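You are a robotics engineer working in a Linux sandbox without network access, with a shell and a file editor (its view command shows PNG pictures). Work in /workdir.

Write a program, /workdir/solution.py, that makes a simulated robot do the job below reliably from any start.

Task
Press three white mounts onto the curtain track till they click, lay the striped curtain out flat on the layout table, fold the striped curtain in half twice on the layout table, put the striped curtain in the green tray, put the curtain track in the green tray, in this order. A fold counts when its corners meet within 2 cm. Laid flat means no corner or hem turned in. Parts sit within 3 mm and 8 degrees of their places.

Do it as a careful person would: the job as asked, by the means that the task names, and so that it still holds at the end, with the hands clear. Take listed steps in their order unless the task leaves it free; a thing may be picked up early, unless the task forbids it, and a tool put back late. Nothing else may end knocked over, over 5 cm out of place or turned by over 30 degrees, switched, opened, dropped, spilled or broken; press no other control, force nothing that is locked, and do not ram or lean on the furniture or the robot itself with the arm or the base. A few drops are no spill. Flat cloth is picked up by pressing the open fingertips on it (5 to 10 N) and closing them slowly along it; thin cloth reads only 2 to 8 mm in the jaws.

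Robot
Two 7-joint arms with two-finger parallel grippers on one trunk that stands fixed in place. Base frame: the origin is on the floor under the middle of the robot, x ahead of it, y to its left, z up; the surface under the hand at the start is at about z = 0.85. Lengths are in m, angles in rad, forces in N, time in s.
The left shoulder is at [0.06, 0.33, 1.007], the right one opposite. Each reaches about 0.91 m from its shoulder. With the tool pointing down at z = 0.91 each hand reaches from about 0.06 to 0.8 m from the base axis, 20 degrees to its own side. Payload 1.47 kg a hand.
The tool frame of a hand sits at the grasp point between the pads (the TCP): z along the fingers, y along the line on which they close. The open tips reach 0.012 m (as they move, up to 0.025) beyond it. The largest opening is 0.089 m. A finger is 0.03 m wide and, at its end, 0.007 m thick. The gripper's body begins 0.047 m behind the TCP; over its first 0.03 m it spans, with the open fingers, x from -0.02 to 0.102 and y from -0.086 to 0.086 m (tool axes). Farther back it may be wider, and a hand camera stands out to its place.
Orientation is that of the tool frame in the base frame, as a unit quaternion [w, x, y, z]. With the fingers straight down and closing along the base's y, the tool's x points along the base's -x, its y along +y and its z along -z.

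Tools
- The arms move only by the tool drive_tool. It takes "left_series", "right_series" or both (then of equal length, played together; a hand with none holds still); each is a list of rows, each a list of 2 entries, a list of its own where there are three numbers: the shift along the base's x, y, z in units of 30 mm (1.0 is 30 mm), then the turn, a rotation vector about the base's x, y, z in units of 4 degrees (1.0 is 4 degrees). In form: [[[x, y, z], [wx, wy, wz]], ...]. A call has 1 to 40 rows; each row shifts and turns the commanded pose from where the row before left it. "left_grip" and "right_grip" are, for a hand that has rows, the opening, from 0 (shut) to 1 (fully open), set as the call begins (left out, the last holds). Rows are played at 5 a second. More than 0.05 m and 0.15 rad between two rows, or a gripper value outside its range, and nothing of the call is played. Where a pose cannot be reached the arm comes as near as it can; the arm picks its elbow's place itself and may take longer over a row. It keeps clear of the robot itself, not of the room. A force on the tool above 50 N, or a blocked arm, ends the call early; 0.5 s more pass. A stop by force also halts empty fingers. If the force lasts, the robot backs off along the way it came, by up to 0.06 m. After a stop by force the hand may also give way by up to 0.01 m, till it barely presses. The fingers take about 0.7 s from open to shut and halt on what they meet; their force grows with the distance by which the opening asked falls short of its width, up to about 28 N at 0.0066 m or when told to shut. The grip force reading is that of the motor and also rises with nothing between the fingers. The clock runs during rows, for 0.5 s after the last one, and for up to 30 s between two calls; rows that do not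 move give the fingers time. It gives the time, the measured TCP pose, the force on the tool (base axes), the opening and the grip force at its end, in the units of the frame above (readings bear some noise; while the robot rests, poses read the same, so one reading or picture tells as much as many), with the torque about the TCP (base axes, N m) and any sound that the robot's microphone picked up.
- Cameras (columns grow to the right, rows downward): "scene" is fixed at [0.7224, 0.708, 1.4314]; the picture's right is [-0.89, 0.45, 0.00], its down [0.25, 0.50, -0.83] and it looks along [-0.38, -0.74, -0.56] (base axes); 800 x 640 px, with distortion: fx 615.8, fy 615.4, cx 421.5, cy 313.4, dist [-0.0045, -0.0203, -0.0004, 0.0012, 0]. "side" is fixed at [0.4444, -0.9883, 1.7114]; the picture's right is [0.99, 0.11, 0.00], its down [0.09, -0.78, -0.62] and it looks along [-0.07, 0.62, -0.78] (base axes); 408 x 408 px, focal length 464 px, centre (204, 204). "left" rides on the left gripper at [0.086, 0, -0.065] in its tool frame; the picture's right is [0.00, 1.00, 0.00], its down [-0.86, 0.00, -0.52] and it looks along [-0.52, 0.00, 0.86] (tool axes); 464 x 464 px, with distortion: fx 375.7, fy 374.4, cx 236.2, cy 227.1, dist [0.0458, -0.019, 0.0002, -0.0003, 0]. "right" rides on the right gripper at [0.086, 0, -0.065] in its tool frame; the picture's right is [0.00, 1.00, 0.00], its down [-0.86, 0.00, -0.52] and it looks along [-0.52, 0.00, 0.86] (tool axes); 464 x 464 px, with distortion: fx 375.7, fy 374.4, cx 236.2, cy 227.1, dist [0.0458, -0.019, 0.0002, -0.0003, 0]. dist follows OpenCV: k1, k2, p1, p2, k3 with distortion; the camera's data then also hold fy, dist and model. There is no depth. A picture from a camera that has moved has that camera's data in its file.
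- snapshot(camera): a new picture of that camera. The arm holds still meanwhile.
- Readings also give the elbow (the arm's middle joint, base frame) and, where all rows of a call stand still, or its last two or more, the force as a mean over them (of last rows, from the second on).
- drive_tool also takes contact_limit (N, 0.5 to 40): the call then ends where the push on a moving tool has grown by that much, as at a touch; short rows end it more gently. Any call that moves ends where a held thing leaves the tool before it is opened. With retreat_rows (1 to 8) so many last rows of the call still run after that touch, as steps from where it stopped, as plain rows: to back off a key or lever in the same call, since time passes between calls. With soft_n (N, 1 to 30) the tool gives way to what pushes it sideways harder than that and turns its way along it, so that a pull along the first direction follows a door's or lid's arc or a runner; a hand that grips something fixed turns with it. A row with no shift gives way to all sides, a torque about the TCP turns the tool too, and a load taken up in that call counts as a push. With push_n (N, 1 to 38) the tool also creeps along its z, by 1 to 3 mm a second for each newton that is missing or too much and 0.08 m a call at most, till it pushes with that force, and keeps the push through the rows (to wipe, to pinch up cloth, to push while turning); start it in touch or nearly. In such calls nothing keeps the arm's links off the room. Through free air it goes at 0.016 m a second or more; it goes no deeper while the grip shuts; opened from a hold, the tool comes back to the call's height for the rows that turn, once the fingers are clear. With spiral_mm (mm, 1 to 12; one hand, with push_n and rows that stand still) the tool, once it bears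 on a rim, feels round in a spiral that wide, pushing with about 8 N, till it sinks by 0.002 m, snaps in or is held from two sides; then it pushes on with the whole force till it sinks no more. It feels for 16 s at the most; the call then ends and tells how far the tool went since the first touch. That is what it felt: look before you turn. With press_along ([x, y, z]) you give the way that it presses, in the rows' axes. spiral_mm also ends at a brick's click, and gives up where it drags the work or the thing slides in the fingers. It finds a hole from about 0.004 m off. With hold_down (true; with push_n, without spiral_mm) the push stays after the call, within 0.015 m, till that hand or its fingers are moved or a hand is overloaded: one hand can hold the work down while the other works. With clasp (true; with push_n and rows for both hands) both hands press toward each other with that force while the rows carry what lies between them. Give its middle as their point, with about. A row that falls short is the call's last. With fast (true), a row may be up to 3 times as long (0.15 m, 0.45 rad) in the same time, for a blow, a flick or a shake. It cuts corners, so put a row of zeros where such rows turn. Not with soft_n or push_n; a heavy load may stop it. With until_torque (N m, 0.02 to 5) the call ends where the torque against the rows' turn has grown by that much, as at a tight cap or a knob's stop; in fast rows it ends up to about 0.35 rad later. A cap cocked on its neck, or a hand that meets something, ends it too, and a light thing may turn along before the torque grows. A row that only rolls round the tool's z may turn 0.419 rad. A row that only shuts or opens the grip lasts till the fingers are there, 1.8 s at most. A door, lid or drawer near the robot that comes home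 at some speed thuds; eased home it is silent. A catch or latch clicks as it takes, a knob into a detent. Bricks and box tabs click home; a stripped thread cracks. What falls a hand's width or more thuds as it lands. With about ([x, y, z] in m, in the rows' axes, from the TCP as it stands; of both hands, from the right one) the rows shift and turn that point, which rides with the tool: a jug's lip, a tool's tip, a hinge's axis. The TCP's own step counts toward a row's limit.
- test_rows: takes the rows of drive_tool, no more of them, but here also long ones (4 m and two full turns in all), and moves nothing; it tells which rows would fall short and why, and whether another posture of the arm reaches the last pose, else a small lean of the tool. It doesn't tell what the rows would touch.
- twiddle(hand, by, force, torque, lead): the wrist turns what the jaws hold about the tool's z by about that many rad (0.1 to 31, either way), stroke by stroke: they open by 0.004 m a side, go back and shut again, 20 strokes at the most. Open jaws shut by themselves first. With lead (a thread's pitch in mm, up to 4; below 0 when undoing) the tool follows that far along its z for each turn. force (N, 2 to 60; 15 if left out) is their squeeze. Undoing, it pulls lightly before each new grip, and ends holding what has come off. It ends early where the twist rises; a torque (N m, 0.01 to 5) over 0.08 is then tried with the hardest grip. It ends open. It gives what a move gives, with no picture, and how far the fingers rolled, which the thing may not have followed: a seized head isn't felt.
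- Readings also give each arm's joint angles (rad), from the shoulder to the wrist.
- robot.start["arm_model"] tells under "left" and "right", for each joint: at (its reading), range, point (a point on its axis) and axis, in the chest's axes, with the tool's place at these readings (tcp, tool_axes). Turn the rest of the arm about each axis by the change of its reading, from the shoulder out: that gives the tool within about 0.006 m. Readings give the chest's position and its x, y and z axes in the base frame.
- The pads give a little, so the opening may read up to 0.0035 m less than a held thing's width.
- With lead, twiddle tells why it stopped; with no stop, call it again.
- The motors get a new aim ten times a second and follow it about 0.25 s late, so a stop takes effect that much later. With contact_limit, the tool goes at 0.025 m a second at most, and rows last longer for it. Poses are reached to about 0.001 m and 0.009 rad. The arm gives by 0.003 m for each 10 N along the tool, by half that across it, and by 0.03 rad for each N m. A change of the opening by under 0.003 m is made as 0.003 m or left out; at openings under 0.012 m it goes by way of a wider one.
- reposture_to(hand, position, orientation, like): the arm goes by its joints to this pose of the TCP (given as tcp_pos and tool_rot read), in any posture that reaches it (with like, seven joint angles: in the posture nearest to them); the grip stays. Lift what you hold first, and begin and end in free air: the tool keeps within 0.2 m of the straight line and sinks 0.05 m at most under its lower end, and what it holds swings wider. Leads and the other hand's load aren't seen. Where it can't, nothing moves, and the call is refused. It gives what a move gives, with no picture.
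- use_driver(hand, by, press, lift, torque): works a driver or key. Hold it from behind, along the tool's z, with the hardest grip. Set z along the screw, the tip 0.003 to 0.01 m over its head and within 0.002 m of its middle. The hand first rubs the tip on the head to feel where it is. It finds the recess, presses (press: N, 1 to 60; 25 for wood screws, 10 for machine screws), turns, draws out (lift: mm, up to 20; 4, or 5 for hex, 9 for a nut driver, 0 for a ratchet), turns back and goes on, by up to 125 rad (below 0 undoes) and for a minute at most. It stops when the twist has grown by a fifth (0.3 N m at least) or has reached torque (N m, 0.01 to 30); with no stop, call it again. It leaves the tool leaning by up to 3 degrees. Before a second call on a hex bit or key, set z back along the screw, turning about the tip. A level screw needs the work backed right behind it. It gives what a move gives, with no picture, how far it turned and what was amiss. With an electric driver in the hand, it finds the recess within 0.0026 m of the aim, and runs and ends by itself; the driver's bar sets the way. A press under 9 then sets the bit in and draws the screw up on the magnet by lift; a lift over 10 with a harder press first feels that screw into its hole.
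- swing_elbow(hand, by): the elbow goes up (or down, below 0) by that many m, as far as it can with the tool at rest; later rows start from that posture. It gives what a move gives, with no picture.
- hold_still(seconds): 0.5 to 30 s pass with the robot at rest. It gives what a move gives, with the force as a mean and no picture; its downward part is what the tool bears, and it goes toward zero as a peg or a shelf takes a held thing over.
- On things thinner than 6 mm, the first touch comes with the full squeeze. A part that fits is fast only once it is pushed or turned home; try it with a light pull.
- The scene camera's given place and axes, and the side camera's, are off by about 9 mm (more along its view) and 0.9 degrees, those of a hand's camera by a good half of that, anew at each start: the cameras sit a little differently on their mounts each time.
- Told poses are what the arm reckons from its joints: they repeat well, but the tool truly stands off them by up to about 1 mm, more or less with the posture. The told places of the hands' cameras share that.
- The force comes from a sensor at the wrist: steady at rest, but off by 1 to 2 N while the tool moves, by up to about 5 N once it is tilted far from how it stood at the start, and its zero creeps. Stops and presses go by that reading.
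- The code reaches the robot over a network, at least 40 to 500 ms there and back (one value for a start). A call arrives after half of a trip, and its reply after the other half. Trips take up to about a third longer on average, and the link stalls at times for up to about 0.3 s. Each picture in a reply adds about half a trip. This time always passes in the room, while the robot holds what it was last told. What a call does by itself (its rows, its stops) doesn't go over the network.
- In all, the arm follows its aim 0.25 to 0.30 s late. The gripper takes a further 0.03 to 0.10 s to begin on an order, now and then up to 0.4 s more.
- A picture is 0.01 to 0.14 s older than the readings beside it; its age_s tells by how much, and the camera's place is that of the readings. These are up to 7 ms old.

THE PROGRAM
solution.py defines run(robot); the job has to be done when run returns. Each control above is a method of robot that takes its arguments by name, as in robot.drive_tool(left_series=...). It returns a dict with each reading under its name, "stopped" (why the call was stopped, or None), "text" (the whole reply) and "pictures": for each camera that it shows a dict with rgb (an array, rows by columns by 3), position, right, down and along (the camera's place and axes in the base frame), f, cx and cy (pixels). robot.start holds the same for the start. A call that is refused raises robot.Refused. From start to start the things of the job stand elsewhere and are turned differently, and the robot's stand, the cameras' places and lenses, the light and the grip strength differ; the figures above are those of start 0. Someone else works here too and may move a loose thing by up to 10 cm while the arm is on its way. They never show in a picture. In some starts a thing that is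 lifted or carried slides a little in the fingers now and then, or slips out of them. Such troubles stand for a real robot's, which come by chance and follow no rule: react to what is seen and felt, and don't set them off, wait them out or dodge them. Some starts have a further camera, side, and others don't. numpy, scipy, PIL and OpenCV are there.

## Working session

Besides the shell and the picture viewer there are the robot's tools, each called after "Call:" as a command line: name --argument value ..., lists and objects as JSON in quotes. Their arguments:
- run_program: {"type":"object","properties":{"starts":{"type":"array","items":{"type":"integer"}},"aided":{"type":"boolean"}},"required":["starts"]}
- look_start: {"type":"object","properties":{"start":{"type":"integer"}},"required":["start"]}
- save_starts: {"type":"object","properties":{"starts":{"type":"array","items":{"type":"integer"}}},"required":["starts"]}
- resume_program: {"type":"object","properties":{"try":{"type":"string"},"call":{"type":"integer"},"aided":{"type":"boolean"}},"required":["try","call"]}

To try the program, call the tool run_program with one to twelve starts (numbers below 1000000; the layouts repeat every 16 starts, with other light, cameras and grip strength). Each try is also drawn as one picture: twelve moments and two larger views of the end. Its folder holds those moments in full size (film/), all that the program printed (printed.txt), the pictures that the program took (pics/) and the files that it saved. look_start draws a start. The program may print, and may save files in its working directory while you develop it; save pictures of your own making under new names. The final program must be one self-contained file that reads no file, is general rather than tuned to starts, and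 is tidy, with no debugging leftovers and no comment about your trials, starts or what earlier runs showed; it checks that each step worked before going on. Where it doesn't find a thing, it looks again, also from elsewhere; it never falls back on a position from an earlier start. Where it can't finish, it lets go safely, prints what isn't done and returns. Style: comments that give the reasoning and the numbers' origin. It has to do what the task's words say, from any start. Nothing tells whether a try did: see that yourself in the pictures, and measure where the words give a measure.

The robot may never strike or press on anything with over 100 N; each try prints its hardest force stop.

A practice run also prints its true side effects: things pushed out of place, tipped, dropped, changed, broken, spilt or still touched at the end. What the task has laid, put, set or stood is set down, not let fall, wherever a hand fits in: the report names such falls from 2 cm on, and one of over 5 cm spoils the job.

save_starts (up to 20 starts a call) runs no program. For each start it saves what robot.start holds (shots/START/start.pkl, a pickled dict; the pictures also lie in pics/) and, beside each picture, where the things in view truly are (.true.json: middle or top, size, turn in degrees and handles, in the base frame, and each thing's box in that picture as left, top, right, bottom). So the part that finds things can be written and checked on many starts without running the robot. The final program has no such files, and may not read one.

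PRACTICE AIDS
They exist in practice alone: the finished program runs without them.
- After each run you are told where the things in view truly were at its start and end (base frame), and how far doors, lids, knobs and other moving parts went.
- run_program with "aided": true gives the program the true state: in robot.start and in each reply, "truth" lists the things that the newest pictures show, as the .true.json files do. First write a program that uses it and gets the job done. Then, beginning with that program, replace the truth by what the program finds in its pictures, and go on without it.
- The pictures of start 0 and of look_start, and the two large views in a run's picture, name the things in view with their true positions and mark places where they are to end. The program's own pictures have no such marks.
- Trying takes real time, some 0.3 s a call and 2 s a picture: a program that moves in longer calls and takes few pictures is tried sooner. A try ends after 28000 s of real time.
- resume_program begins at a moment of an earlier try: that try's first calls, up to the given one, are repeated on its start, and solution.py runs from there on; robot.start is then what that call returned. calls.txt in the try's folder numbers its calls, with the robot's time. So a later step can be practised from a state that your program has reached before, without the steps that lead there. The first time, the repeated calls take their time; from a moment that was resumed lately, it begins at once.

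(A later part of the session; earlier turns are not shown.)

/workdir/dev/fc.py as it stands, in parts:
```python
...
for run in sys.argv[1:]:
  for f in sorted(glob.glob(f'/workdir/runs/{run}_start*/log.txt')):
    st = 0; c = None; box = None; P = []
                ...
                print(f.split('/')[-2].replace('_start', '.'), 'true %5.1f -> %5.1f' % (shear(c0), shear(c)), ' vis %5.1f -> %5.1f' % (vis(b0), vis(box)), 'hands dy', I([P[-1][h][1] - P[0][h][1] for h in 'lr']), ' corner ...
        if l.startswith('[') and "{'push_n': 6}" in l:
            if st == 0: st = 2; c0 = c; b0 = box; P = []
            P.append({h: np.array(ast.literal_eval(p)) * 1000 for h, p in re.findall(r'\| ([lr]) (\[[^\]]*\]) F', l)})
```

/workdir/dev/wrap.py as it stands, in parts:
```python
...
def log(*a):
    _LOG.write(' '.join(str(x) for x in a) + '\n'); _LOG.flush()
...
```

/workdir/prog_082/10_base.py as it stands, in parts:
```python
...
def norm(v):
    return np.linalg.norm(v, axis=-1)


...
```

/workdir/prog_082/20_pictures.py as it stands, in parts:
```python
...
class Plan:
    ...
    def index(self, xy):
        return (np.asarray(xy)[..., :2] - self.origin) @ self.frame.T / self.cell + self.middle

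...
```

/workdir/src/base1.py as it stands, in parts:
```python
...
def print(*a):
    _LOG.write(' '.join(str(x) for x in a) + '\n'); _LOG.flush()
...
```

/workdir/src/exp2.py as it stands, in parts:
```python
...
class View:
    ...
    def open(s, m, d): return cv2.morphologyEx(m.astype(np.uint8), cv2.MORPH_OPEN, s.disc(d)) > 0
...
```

View /workdir/runs/083_start208/film.png

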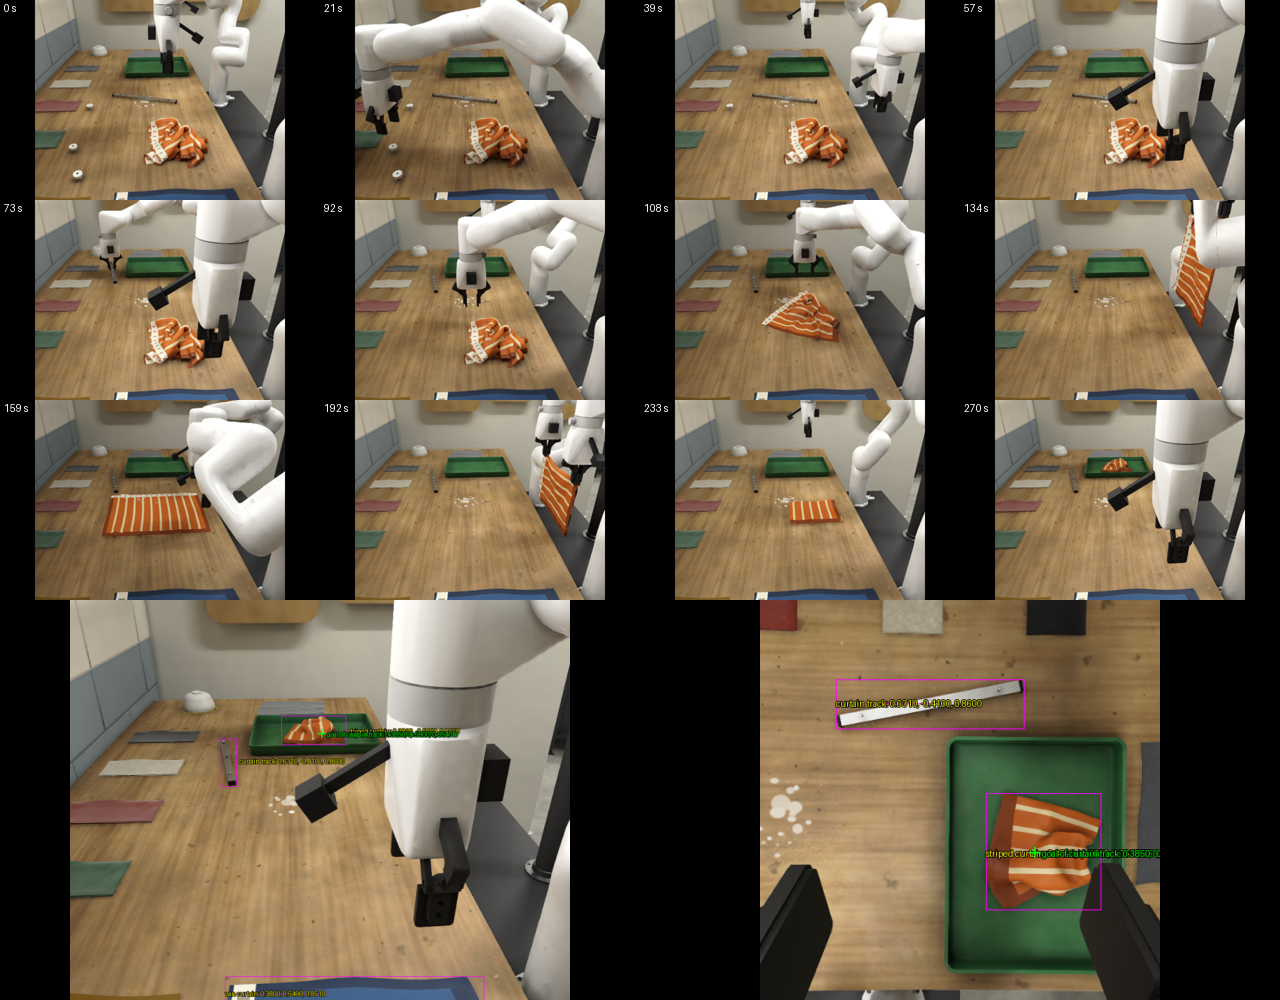

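```bash
cd /workdir/runs; for d in 083_start*; do echo $d $(stat -c '%w' $d/log.txt | cut -c12-19) $(stat -c '%y' $d/log.txt | cut -c12-19) $(stat -c '%y' $d/film.png | cut -c12-19) $(grep -o "real [0-9]*" $d/log.txt | awk '{s+=$2} END {print s}'); done;  for d in 082_start*; do echo $d $(stat -c '%w' $d/log.txt | cut -c12-19) $(stat -c '%y' $d/log.txt | cut -c12-19) $(stat -c '%y' $d/film.png | cut -c12-19) $(grep -o "real [0-9]*" $d/log.txt | awk '{s+=$2} END {print s}'); done; grep -n -m1 -B6 "50 N" 083_start203/log.txt | cut -c1-260; grep -n -m1 -B14 -A3 "50 N" 082_start107/log.txt | cut -c1-330; cat ../prog/50_arms.py
```

```text
083_start200 12:25:05 12:48:33 00:00:00 1397
083_start201 12:25:00 12:48:04 00:00:00 1375
083_start202 12:24:05 12:47:06 00:00:00 1370
083_start203 12:25:09 12:48:44 00:00:00 1406
083_start204 12:24:05 12:29:55 00:00:00 340
083_start205 12:25:01 12:48:02 00:00:00 1364
083_start206 12:24:05 12:47:10 00:00:00 1373
083_start207 12:25:00 12:48:11 00:00:00 1381
083_start208 12:24:03 12:45:31 00:00:00 1274
083_start209 12:25:11 12:46:06 00:00:00 1243
083_start210 12:24:02 12:47:07 00:00:00 1376
083_start211 12:24:02 12:47:03 00:00:00 1362
082_start100 10:59:14 11:25:41 00:00:00 1559
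082_start101 10:59:55 11:31:35 00:00:00 1862
082_start102 10:59:53 12:12:35 00:00:00 4302
082_start103 10:59:55 11:26:30 00:00:00 1566
082_start104 10:59:17 11:26:21 00:00:00 1608
082_start105 10:59:17 11:33:03 00:00:00 1994
082_start106 10:59:53 11:41:47 00:00:00 2476
082_start107 10:59:12 11:33:06 00:00:00 2000
082_start108 10:59:17 11:32:16 00:00:00 1954
082_start109 10:59:53 11:25:36 00:00:00 1520
082_start110 10:59:54 12:00:35 00:00:00 3597
082_start111 10:59:10 11:34:32 00:00:00 2083
87-   T curtain [[0.448, 0.366, 0.851], [0.362, 0.259, 0.858], [0.579, 0.195, 0.851], [0.556, 0.349, 0.851]] top 0.911 open 0.29
88-   T track [0.751, -0.066, 0.86] y63.0 t0; mount [0.191, 0.099, 0.057] y96.0 t0; mount [0.503, -0.06, 0.861] y-24.0 t0; mount [0.663, 0.184, 0.861] y134.0 t0;
89-[25 drive l2 {} t=42 real 3]   | l [0.6671, 0.1898, 0.8881] F[-0.5, 7.2, 11.6] w0.0624 gf5.7
90-   J l [0.4, 0.6, -0.2, 1.5, 0.1, 1.1, -0.1] e[0.25, 0.26, 1.22] r [0.7, -0.9, -0.6, 2.2, -0.5, 1.7, 0.2] e[-0.07, -0.48, 1.23]
91-   T curtain [[0.448, 0.366, 0.851], [0.362, 0.259, 0.858], [0.579, 0.195, 0.851], [0.556, 0.349, 0.851]] top 0.911 open 0.29
92-   T track [0.751, -0.066, 0.86] y63.0 t0; mount [0.191, 0.099, 0.057] y96.0 t0; mount [0.503, -0.06, 0.861] y-24.0 t0; mount [0.68, 0.205, 0.863] y136.0 t24;
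93:[26 drive l2 {'left_grip': 0.0} t=44 real 2] stopped in row 1 (left hand): the force on the tool passed its limit at 50 N (the readings stops so far: 1, the hardest at 50 N | l [0.6673, 0.1847, 0.8963] F[-1.1, 0.8, 2.1] w0.0 gf19.8 | r [0.33, -0.4499, 1.099
452-   J l [0.8, 0.4, -0.2, 1.8, 0.1, 1.0, 0.6] e[0.18, 0.22, 1.26] r [0.3, -0.0, 0.5, 2.3, 0.0, 0.8, 1.1] e[0.09, -0.29, 1.3]
453-[212 drive l2 r2 {'push_n': 7} t=305 real 8]   | l [0.5124, -0.0022, 0.8751] F[-0.4, 0.6, 3.3] w0.0473 gf0.8 | r [0.3356, -0.0009, 0.8752] F[-0.9, -0.9, 4.2] w0.0473 gf0.5
454-   J l [0.8, 0.4, -0.2, 1.8, 0.1, 1.0, 0.6] e[0.18, 0.22, 1.26] r [0.3, -0.0, 0.5, 2.3, 0.0, 0.8, 1.1] e[0.09, -0.29, 1.3]
455-[213 drive l1 r1 {'push_n': 7, 'left_grip': 0.4, 'right_grip': 0.4} t=306 real 13]   | l [0.5133, 0.0022, 0.8762] F[0.0, -2.1, 6.2] w0.0351 gf0.4 | r [0.3375, 0.0037, 0.8764] F[-1.3, -2.3, 8.6] w0.0356 gf0.8
456-   J l [0.8, 0.4, -0.2, 1.8, 0.1, 1.0, 0.6] e[0.18, 0.22, 1.26] r [0.3, 0.0, 0.5, 2.3, -0.0, 0.8, 1.1] e[0.1, -0.29, 1.3]
457-[214 drive l1 r1 {'push_n': 7, 'left_grip': 0.26, 'right_grip': 0.26} t=307 real 13]   | l [0.5126, 0.0095, 0.8768] F[-0.6, -2.4, 7.9] w0.0227 gf0.2 | r [0.3382, 0.01, 0.8771] F[-0.4, -2.5, 8.3] w0.0232 gf0.6
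458-   J l [0.8, 0.4, -0.2, 1.8, 0.1, 0.9, 0.6] e[0.18, 0.23, 1.26] r [0.3, 0.0, 0.6, 2.3, -0.0, 0.8, 1.1] e[0.1, -0.29, 1.3]
459-[215 drive l1 r1 {'push_n': 7, 'left_grip': 0.13, 'right_grip': 0.13} t=308 real 11]   | l [0.5116, 0.0154, 0.877] F[-0.4, -3.0, 6.5] w0.0111 gf1.8 | r [0.3388, 0.0156, 0.8769] F[0.0, -2.1, 7.7] w0.0105 gf3.0
460-   J l [0.8, 0.4, -0.2, 1.8, 0.1, 0.9, 0.6] e[0.18, 0.23, 1.26] r [0.3, 0.0, 0.6, 2.3, -0.0, 0.8, 1.1] e[0.1, -0.28, 1.3]
461-[216 drive l1 r1 {'push_n': 7, 'left_grip': 0.0, 'right_grip': 0.0} t=310 real 19]   | l [0.5122, 0.0218, 0.8763] F[-0.7, -1.8, 6.7] w0.0027 gf27.7 | r [0.3405, 0.022, 0.8767] F[0.0, -1.8, 6.5] w0.0041 gf28.1
462-   J l [0.8, 0.4, -0.2, 1.8, 0.1, 0.9, 0.5] e[0.18, 0.23, 1.26] r [0.3, 0.1, 0.6, 2.3, -0.1, 0.8, 1.1] e[0.11, -0.28, 1.3]
463-[217 drive l3 r3 {} t=311 real 27]   | l [0.5114, 0.0247, 0.8794] F[0.3, -0.7, -0.5] w0.0027 gf27.8 | r [0.3405, 0.02, 0.8803] F[0.4, 1.0, -1.4] w0.0041 gf28.0
464-   J l [0.8, 0.4, -0.2, 1.8, 0.1, 1.0, 0.5] e[0.18, 0.23, 1.26] r [0.3, 0.1, 0.6, 2.2, -0.0, 0.9, 1.1] e[0.11, -0.28, 1.3]
465-< pinch True
466:[218 drive l25 r25 {} t=315 real 102] stopped in row 20 (right hand): the force on the tool passed its limit at 50 N (the readin stops so far: 1, the hardest at 50 N | l [0.276, 0.1818, 1.0524] F[-1.0, 0.3, 1.8] w0.0027 gf27.9 | r [0.2281, 0.0206, 1.0528] F[-1.0, 0.9, 0.9] w0.0041 gf27.8
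467-   J l [0.7, -0.8, -0.0, 2.4, -0.0, 1.5, 1.9] e[-0.07, 0.43, 1.26] r [0.6, -0.3, 0.4, 2.1, 0.2, 1.4, -0.2] e[0.0, -0.34, 1.3]
468-[219 drive l6 r6 {} t=317 real 42]  stops so far: 1, the hardest at 50 N | l [0.2074, 0.2052, 0.981] F[0.0, -2.5, -0.1] w0.0027 gf27.6 | r [0.2078, 0.0338, 0.9824] F[-0.8, 3.3, 0.8] w0.0041 gf27.8
469-   J l [0.6, -1.1, 0.1, 2.8, 0.1, 1.5, 2.2] e[-0.13, 0.46, 1.19] r [0.7, -0.3, 0.5, 2.3, 0.2, 1.1, -0.5] e[0.01, -0.34, 1.3]
# ---------------------------------------------------------------------------------- moving

PARK = {hand: Pose([0.33, 0.45 * SIDE[hand], 1.1], PI) for hand in HANDS}
CLEAR = 0.965       # TCP height at which the fingertips pass over the heaped curtain (7 cm high)


def overhead(xy, z):
    """The pose whose camera, set at 0.54 rad to the fingers, looks straight down on xy."""
    return Pose([xy[0] - 0.04, xy[1], z], PI, (0.54, 0))


def drawn_in(hand, pose, spare=0.007):
    """The pose brought nearer the shoulder if it is at the end of the reach. With less than
    4 mm to spare the elbow may pass through straight, and the arm then stalls."""
    return pose.shifted(min(reach_room(hand, pose) - spare, 0) * unit(azimuth(hand, pose.p)))


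class Arms:
    """The robot, moved by poses instead of rows, with calibrated pictures."""

    def __init__(self, robot):
        self.robot, self.readings = robot, robot.start
        self.errors = {hand: np.zeros(6) for hand in HANDS}
        self.clicks = 0         # mounts heard to snap on, less those heard to pop off

    def call(self, control, **arguments):
        """Work a control; returns why it was stopped, or None."""
        reply = getattr(self.robot, control)(**arguments)
        for line in reply['text'].splitlines():
            if 'heard:' in line:
                self.clicks += line.count('snap') - line.count('pop')
        self.readings = {**self.readings, **reply}
        return reply['stopped']

    def pose(self, hand):
        p = self.readings[f'{hand}_tcp_pos']
        axes = Rotation.from_quat(np.roll(self.readings[f'{hand}_tool_rot'], -1)).as_matrix()
        slant = max(norm(axes[:2, 2]), 1e-9)
        lean = axes[:2, 2] / slant * math.atan2(slant, -axes[2, 2])
        yaw = -heading((Pose(p, 0, lean).axes().T @ axes)[:, 0])
        # The last joint tells in which turn the yaw lies.
        rough = azimuth(hand, p) + SIDE[hand] * (self.readings[f'{hand}_joint angles'][6] + PI)
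        return Pose(p, rough + wrap(yaw - rough), lean)

    def width(self, hand):
        return self.readings[f'{hand}_grip_width']

    def force(self, hand):
        return np.array(self.readings[f'{hand}_contact_force'])

    def holds(self, hand, least, most):
        return least < self.width(hand) < most and self.readings[f'{hand}_grip_force'] > 12

    def look(self, hand):
        self.call('snapshot', camera=hand)
        return Picture(self.readings['pictures'][hand], self.pose(hand), self.width(hand),
                       self.errors[hand])

    def move(self, paths, opening=None, step=0.04, turn=0.13, rest=0, **options):
        """Lead one or both hands through their poses, in rows of at most `step` and `turn`,
        and add `rest` rows that stand still. Returns why it was stopped, or None."""
        legs = {hand: [self.pose(hand)] + [drawn_in(hand, pose) for pose in (path if isinstance(path, list) else [path])]
                for hand, path in paths.items()}
        rows = {hand: [] for hand in paths}
        for stage in zip(*(zip(poses, poses[1:]) for poses in legs.values())):
            count = math.ceil(max(max(norm(b.p - a.p) / step, 1e-6,
                                      math.hypot(b.yaw - a.yaw, norm(b.lean - a.lean)) / turn)
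                                  for a, b in stage))
            for hand, (a, b) in zip(legs, stage):
                poses = [a.toward(b, i / count) for i in range(count + 1)]
                for old, new in zip(poses, poses[1:]):
                    spin = Rotation.from_matrix(new.axes() @ old.axes().T).as_rotvec(degrees=True)
                    rows[hand].append([((new.p - old.p) / 0.03).tolist(), (spin / 4).tolist()])
        for hand in rows:
            rows[hand] += [[[0, 0, 0], [0, 0, 0]]] * rest
            if opening is not None:
                options[f'{hand}_grip'] = (opening[hand] if isinstance(opening, dict) else opening) / OPEN
        for first in range(0, len(rows[hand]), 40):
            series = {f'{hand}_series': rows[hand][first:first + 40] for hand in rows}
            stopped = self.call('drive_tool', **series, **options)
            if stopped:
                return stopped
        return None

    def stay(self, hands, opening=None, rest=1, **options):
        """Work the jaws or press without moving."""
        return self.move({hand: [] for hand in hands}, opening, rest=rest, **options)

    def arrived(self, goals, within):
        return all(norm(self.pose(hand).p - goal.p) < within
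                   and abs(wrap(self.pose(hand).yaw - goal.yaw)) < 0.1 for hand, goal in goals.items())

    def settle(self, goals, within):
        """Move to the goals and take out what the arms fall short by."""
        for _ in range(3):
            if self.arrived(goals, within):
                break
            self.move(goals, rest=1)
        return self.arrived(goals, within)

    def rise(self, z=CLEAR):
        low = {hand: self.pose(hand).z(z) for hand in HANDS if self.pose(hand).p[2] < z - 0.005}
        if low:
            self.move(low)

    def travel(self, goals, opening=OPEN):
        """Take empty hands up, across and down to their goals; a hand without one makes room."""
        ends = {hand: drawn_in(hand, legal(hand, goals.get(hand, PARK[hand]))) for hand in HANDS}
        self.rise()
        paths = {}
        for hand, end in ends.items():
            end = end.z(max(end.p[2], CLEAR))
            paths[hand] = [drawn_in(hand, self.pose(hand).toward(end, t), 0.04) for t in (0.2, 0.6)] + [end]
        self.move(paths, opening, step=0.07, turn=0.28, rest=1, fast=True)
        for hand in HANDS:
            self.unwind(hand, ends[hand])
        return self.settle({hand: ends[hand] for hand in goals}, 0.004)

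    def unwind(self, hand, pose):
        """Bring the elbow back above the line from shoulder to wrist. Left to itself it drifts
        round the shoulder, till it hangs low over the table or the first joint is at its limit."""
        joints = self.readings[f'{hand}_joint angles']
        stalled = joints[3] < 0.45
        if abs(joints[2]) < 1.1 and not stalled:
            return
        # On the way the tool may sink by 0.05 m.
        here, pose = self.pose(hand), drawn_in(hand, pose.z(max(pose.p[2], CLEAR + 0.04)), 0.03)
        if here.p[2] < CLEAR + 0.035 and not stalled:
            self.move({hand: here.z(pose.p[2])})
        turn = azimuth(hand, pose.p)
        try:
            self.call('reposture_to', hand=hand, position=pose.p.tolist(),
                      orientation=np.roll(Rotation.from_matrix(pose.axes()).as_quat(), 1).tolist(),
                      like=[-SIDE[hand] * turn, 0, 0, 1.8, 0, 1.2, SIDE[hand] * (pose.yaw - turn) - PI])
        except self.robot.Refused:
            self.call('swing_elbow', hand=hand, by=0.15)

    def withdraw(self):
        """Set down whatever a hand still holds, and take both hands out of the way."""
        for hand in HANDS:
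            if self.holds(hand, 0.0007, OPEN):
                self.move({hand: self.pose(hand).z(TABLE + TIP)}, contact_limit=4)
                self.stay([hand], self.width(hand) + 0.02)
        self.travel({})

    def calibrate(self):
        """Look at the bare middle of the table from several sides and heights."""
        shots = [(hand, self.look(hand)) for hand in HANDS]
        for view in (lambda side: Pose([0.5, 0.16 * side, 0.99], 0.0),
                     lambda side: Pose([0.52, 0.16 * side, 0.99], PI),
                     lambda side: overhead((0.52, 0.2 * side), 1.25)):
            self.travel({hand: view(SIDE[hand]) for hand in HANDS})
            shots += [(hand, self.look(hand)) for hand in HANDS]
        self.errors = camera_errors(shots)

    def survey(self, attempt=0):
        """Three pictures that cover the table; each attempt takes them from other places."""
        x, y = [(0.5, 0.0), (0.58, 0.06), (0.44, -0.06)][attempt % 3]
        left, middle, right = (overhead((x, y + aside), 1.26) for aside in (0.32, 0, -0.32))
        self.travel({'left': left, 'right': middle})
        pictures = [self.look(hand) for hand in HANDS]
        self.travel({'left': left, 'right': right})
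        return pictures + [self.look('right')]
```

```bash
cd /workdir/dev; cat > fd.py <<'E'
import sys, re, ast, glob, numpy as np
np.set_printoptions(legacy='1.25', suppress=True, precision=2, linewidth=200)
def order(c):
    n = np.argsort(c[:, 0]); near = sorted(n[:2], key=lambda i: -c[i, 1]); far = sorted(n[2:], key=lambda i: -c[i, 1]); return near + far
def shear(c):
    TL, TR, LL, LR = c[order(c)][:, :2]; al = (TL - TR + LL - LR); al /= np.linalg.norm(al)
    return al @ (LL + LR - TL - TR) / 2
def vis(c):
    TL, TR, LL, LR = c[order(c)][:, :2]; al = (TL - TR); al /= np.linalg.norm(al)
    return al @ (LL + LR - TL - TR) / 2
X = []
for run in sys.argv[1:]:
  for f in sorted(glob.glob(f'/workdir/runs/{run}_start*/log.txt')):
    st = 0; c = None; box = None; P = []; n = 0
    for l in open(f):
        if l.startswith('   T curtain'): c = np.array(ast.literal_eval(l[l.index('[['):l.index(']]') + 2])) * 1000
        if l.startswith('< cloth'):
            box = np.array(ast.literal_eval(l[l.index('[['):l.index(']]') + 2])) * 1000
            cs = np.array([q[0] for q in ast.literal_eval(l[l.index('corners') + 8:])]) * 1000
            cs = np.array([cs[np.linalg.norm(cs - b, axis=1).argmin()] for b in box]) if len(cs) else box
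            if st == 3 and np.linalg.norm(c[0] - c[1]) < 60:
                o = [1, 0, 3, 2] if c[0, 1] > 0 else [3, 2, 1, 0]; tl, ll, lr, tr = c[o]
                X.append([float(run), n, (ll[1] + lr[1] - tl[1] - tr[1]) / 2, shear(c0), vis(b0), shear(b0), shear(k0), vis(k0), np.mean([P[-1][h][1] - P[0][h][1] for h in 'lr']), shear(c1), vis(b1), shear(k1), vis(c0), vis(c1)]); st = 0; n += 1
            if st == 2: st = 3; c1, b1, k1 = c, box, cs
        if l.startswith('[') and "{'push_n': 6}" in l:
            if st != 2: st = 2; c0 = c; b0 = box; k0 = cs; P = []
            P.append({h: np.array(ast.literal_eval(p)) * 1000 for h, p in re.findall(r'\| ([lr]) (\[[^\]]*\]) F', l)})
X = np.array(X); A = X[X[:, 1] == 0]; B = X[X[:, 1] > 0]
names = 'run n d true0 boxnear0 box0 corner0 cornernear0 shift true1 boxnear1 corner1 truenear0 truenear1'.split()
print(len(A)); print(names); print('mean', A.mean(0)); print('sd', A.std(0)); print('r', np.corrcoef(A.T + 1e-9 * np.random.randn(*A.T.shape))[2]); print(B)
for cols in ([3, 8], [4, 8], [5, 8], [6, 8], [7, 8], [12, 8], [9], [10], [11], [13], [5, 6, 8], [4, 5, 8]):
    M = np.c_[np.ones(len(A)), A[:, cols]]; b = np.linalg.lstsq(M, A[:, 2], rcond=None)[0]; r = A[:, 2] - M @ b
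    print([names[k] for k in cols], b, '+-', np.sqrt(np.diag(np.linalg.inv(M.T @ M))) * r.std(), 'rms %.2f' % r.std())
E
python fd.py 075 076 080 081 083
```

```text
55
['run', 'n', 'd', 'true0', 'boxnear0', 'box0', 'corner0', 'cornernear0', 'shift', 'true1', 'boxnear1', 'corner1', 'truenear0', 'truenear1']
mean [79.2   0.    2.25  3.31 13.65  7.43  3.05  9.79 28.72 -3.03  1.82 -2.91  9.98 -0.78]
sd [ 2.94  0.    2.64  4.72  3.14  3.11  4.14  4.89 12.12  5.08  6.63  4.1   4.69  7.04]
r [-0.5  -0.09  1.    0.56  0.32  0.59  0.53  0.24 -0.6   0.77  0.73  0.79  0.5   0.81]
[[ 81.     1.    -0.5   -9.23   0.96  -5.88  -4.5    2.77   4.8  -10.94   1.05  -6.24   0.48  -1.89]
 [ 81.     1.     2.    11.32  -0.78  -4.38 157.73    nan   0.05  23.8   22.36  20.03  26.24  51.16]
 [ 81.     1.     4.    -0.11  -8.82  -3.6   -2.82  -4.79 -25.85   4.2    0.98  -0.21  -1.7    5.82]
 [ 81.     1.    -2.    10.53  -0.57   8.04  14.87  -1.67   0.1   12.46   2.52  17.03  -0.84   0.58]
 [ 81.     1.    -1.    -2.15  -4.89  -9.76  -5.99  -4.89 -16.55   9.36   3.72   5.62   0.07   7.58]
 [ 81.     1.     5.5    9.99   2.4    3.63   4.84   5.88   7.15   4.93   3.82  -1.21  14.28  11.82]]
['true0', 'shift'] [ 4.8   0.29 -0.12] +- [0.59 0.05 0.02] rms 1.62
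['boxnear0', 'shift'] [ 2.74  0.22 -0.12] +- [1.42 0.09 0.02] rms 2.00
['box0', 'shift'] [ 2.28  0.4  -0.1 ] +- [0.96 0.08 0.02] rms 1.76
['corner0', 'shift'] [ 4.69  0.29 -0.12] +- [0.66 0.06 0.02] rms 1.77
['cornernear0', 'shift'] [ 4.57  0.16 -0.14] +- [0.84 0.05 0.02] rms 1.98
['truenear0', 'shift'] [ 3.16  0.3  -0.14] +- [0.69 0.05 0.02] rms 1.58
['true1'] [3.45 0.4 ] +- [0.27 0.05] rms 1.70
['boxnear1'] [1.72 0.29] +- [0.25 0.04] rms 1.81
['corner1'] [3.73 0.51] +- [0.27 0.05] rms 1.61
['truenear1'] [2.48 0.3 ] +- [0.21 0.03] rms 1.55
['box0', 'corner0', 'shift'] [ 3.17  0.23  0.15 -0.11] +- [1.08 0.13 0.1  0.02] rms 1.72
['boxnear0', 'box0', 'shift'] [ 2.19  0.01  0.39 -0.1 ] +- [1.26 0.09 0.1  0.02] rms 1.76
/workdir/dev/fd.py:9: RuntimeWarning: invalid value encountered in divide
  TL, TR, LL, LR = c[order(c)][:, :2]; al = (TL - TR); al /= np.linalg.norm(al)
```

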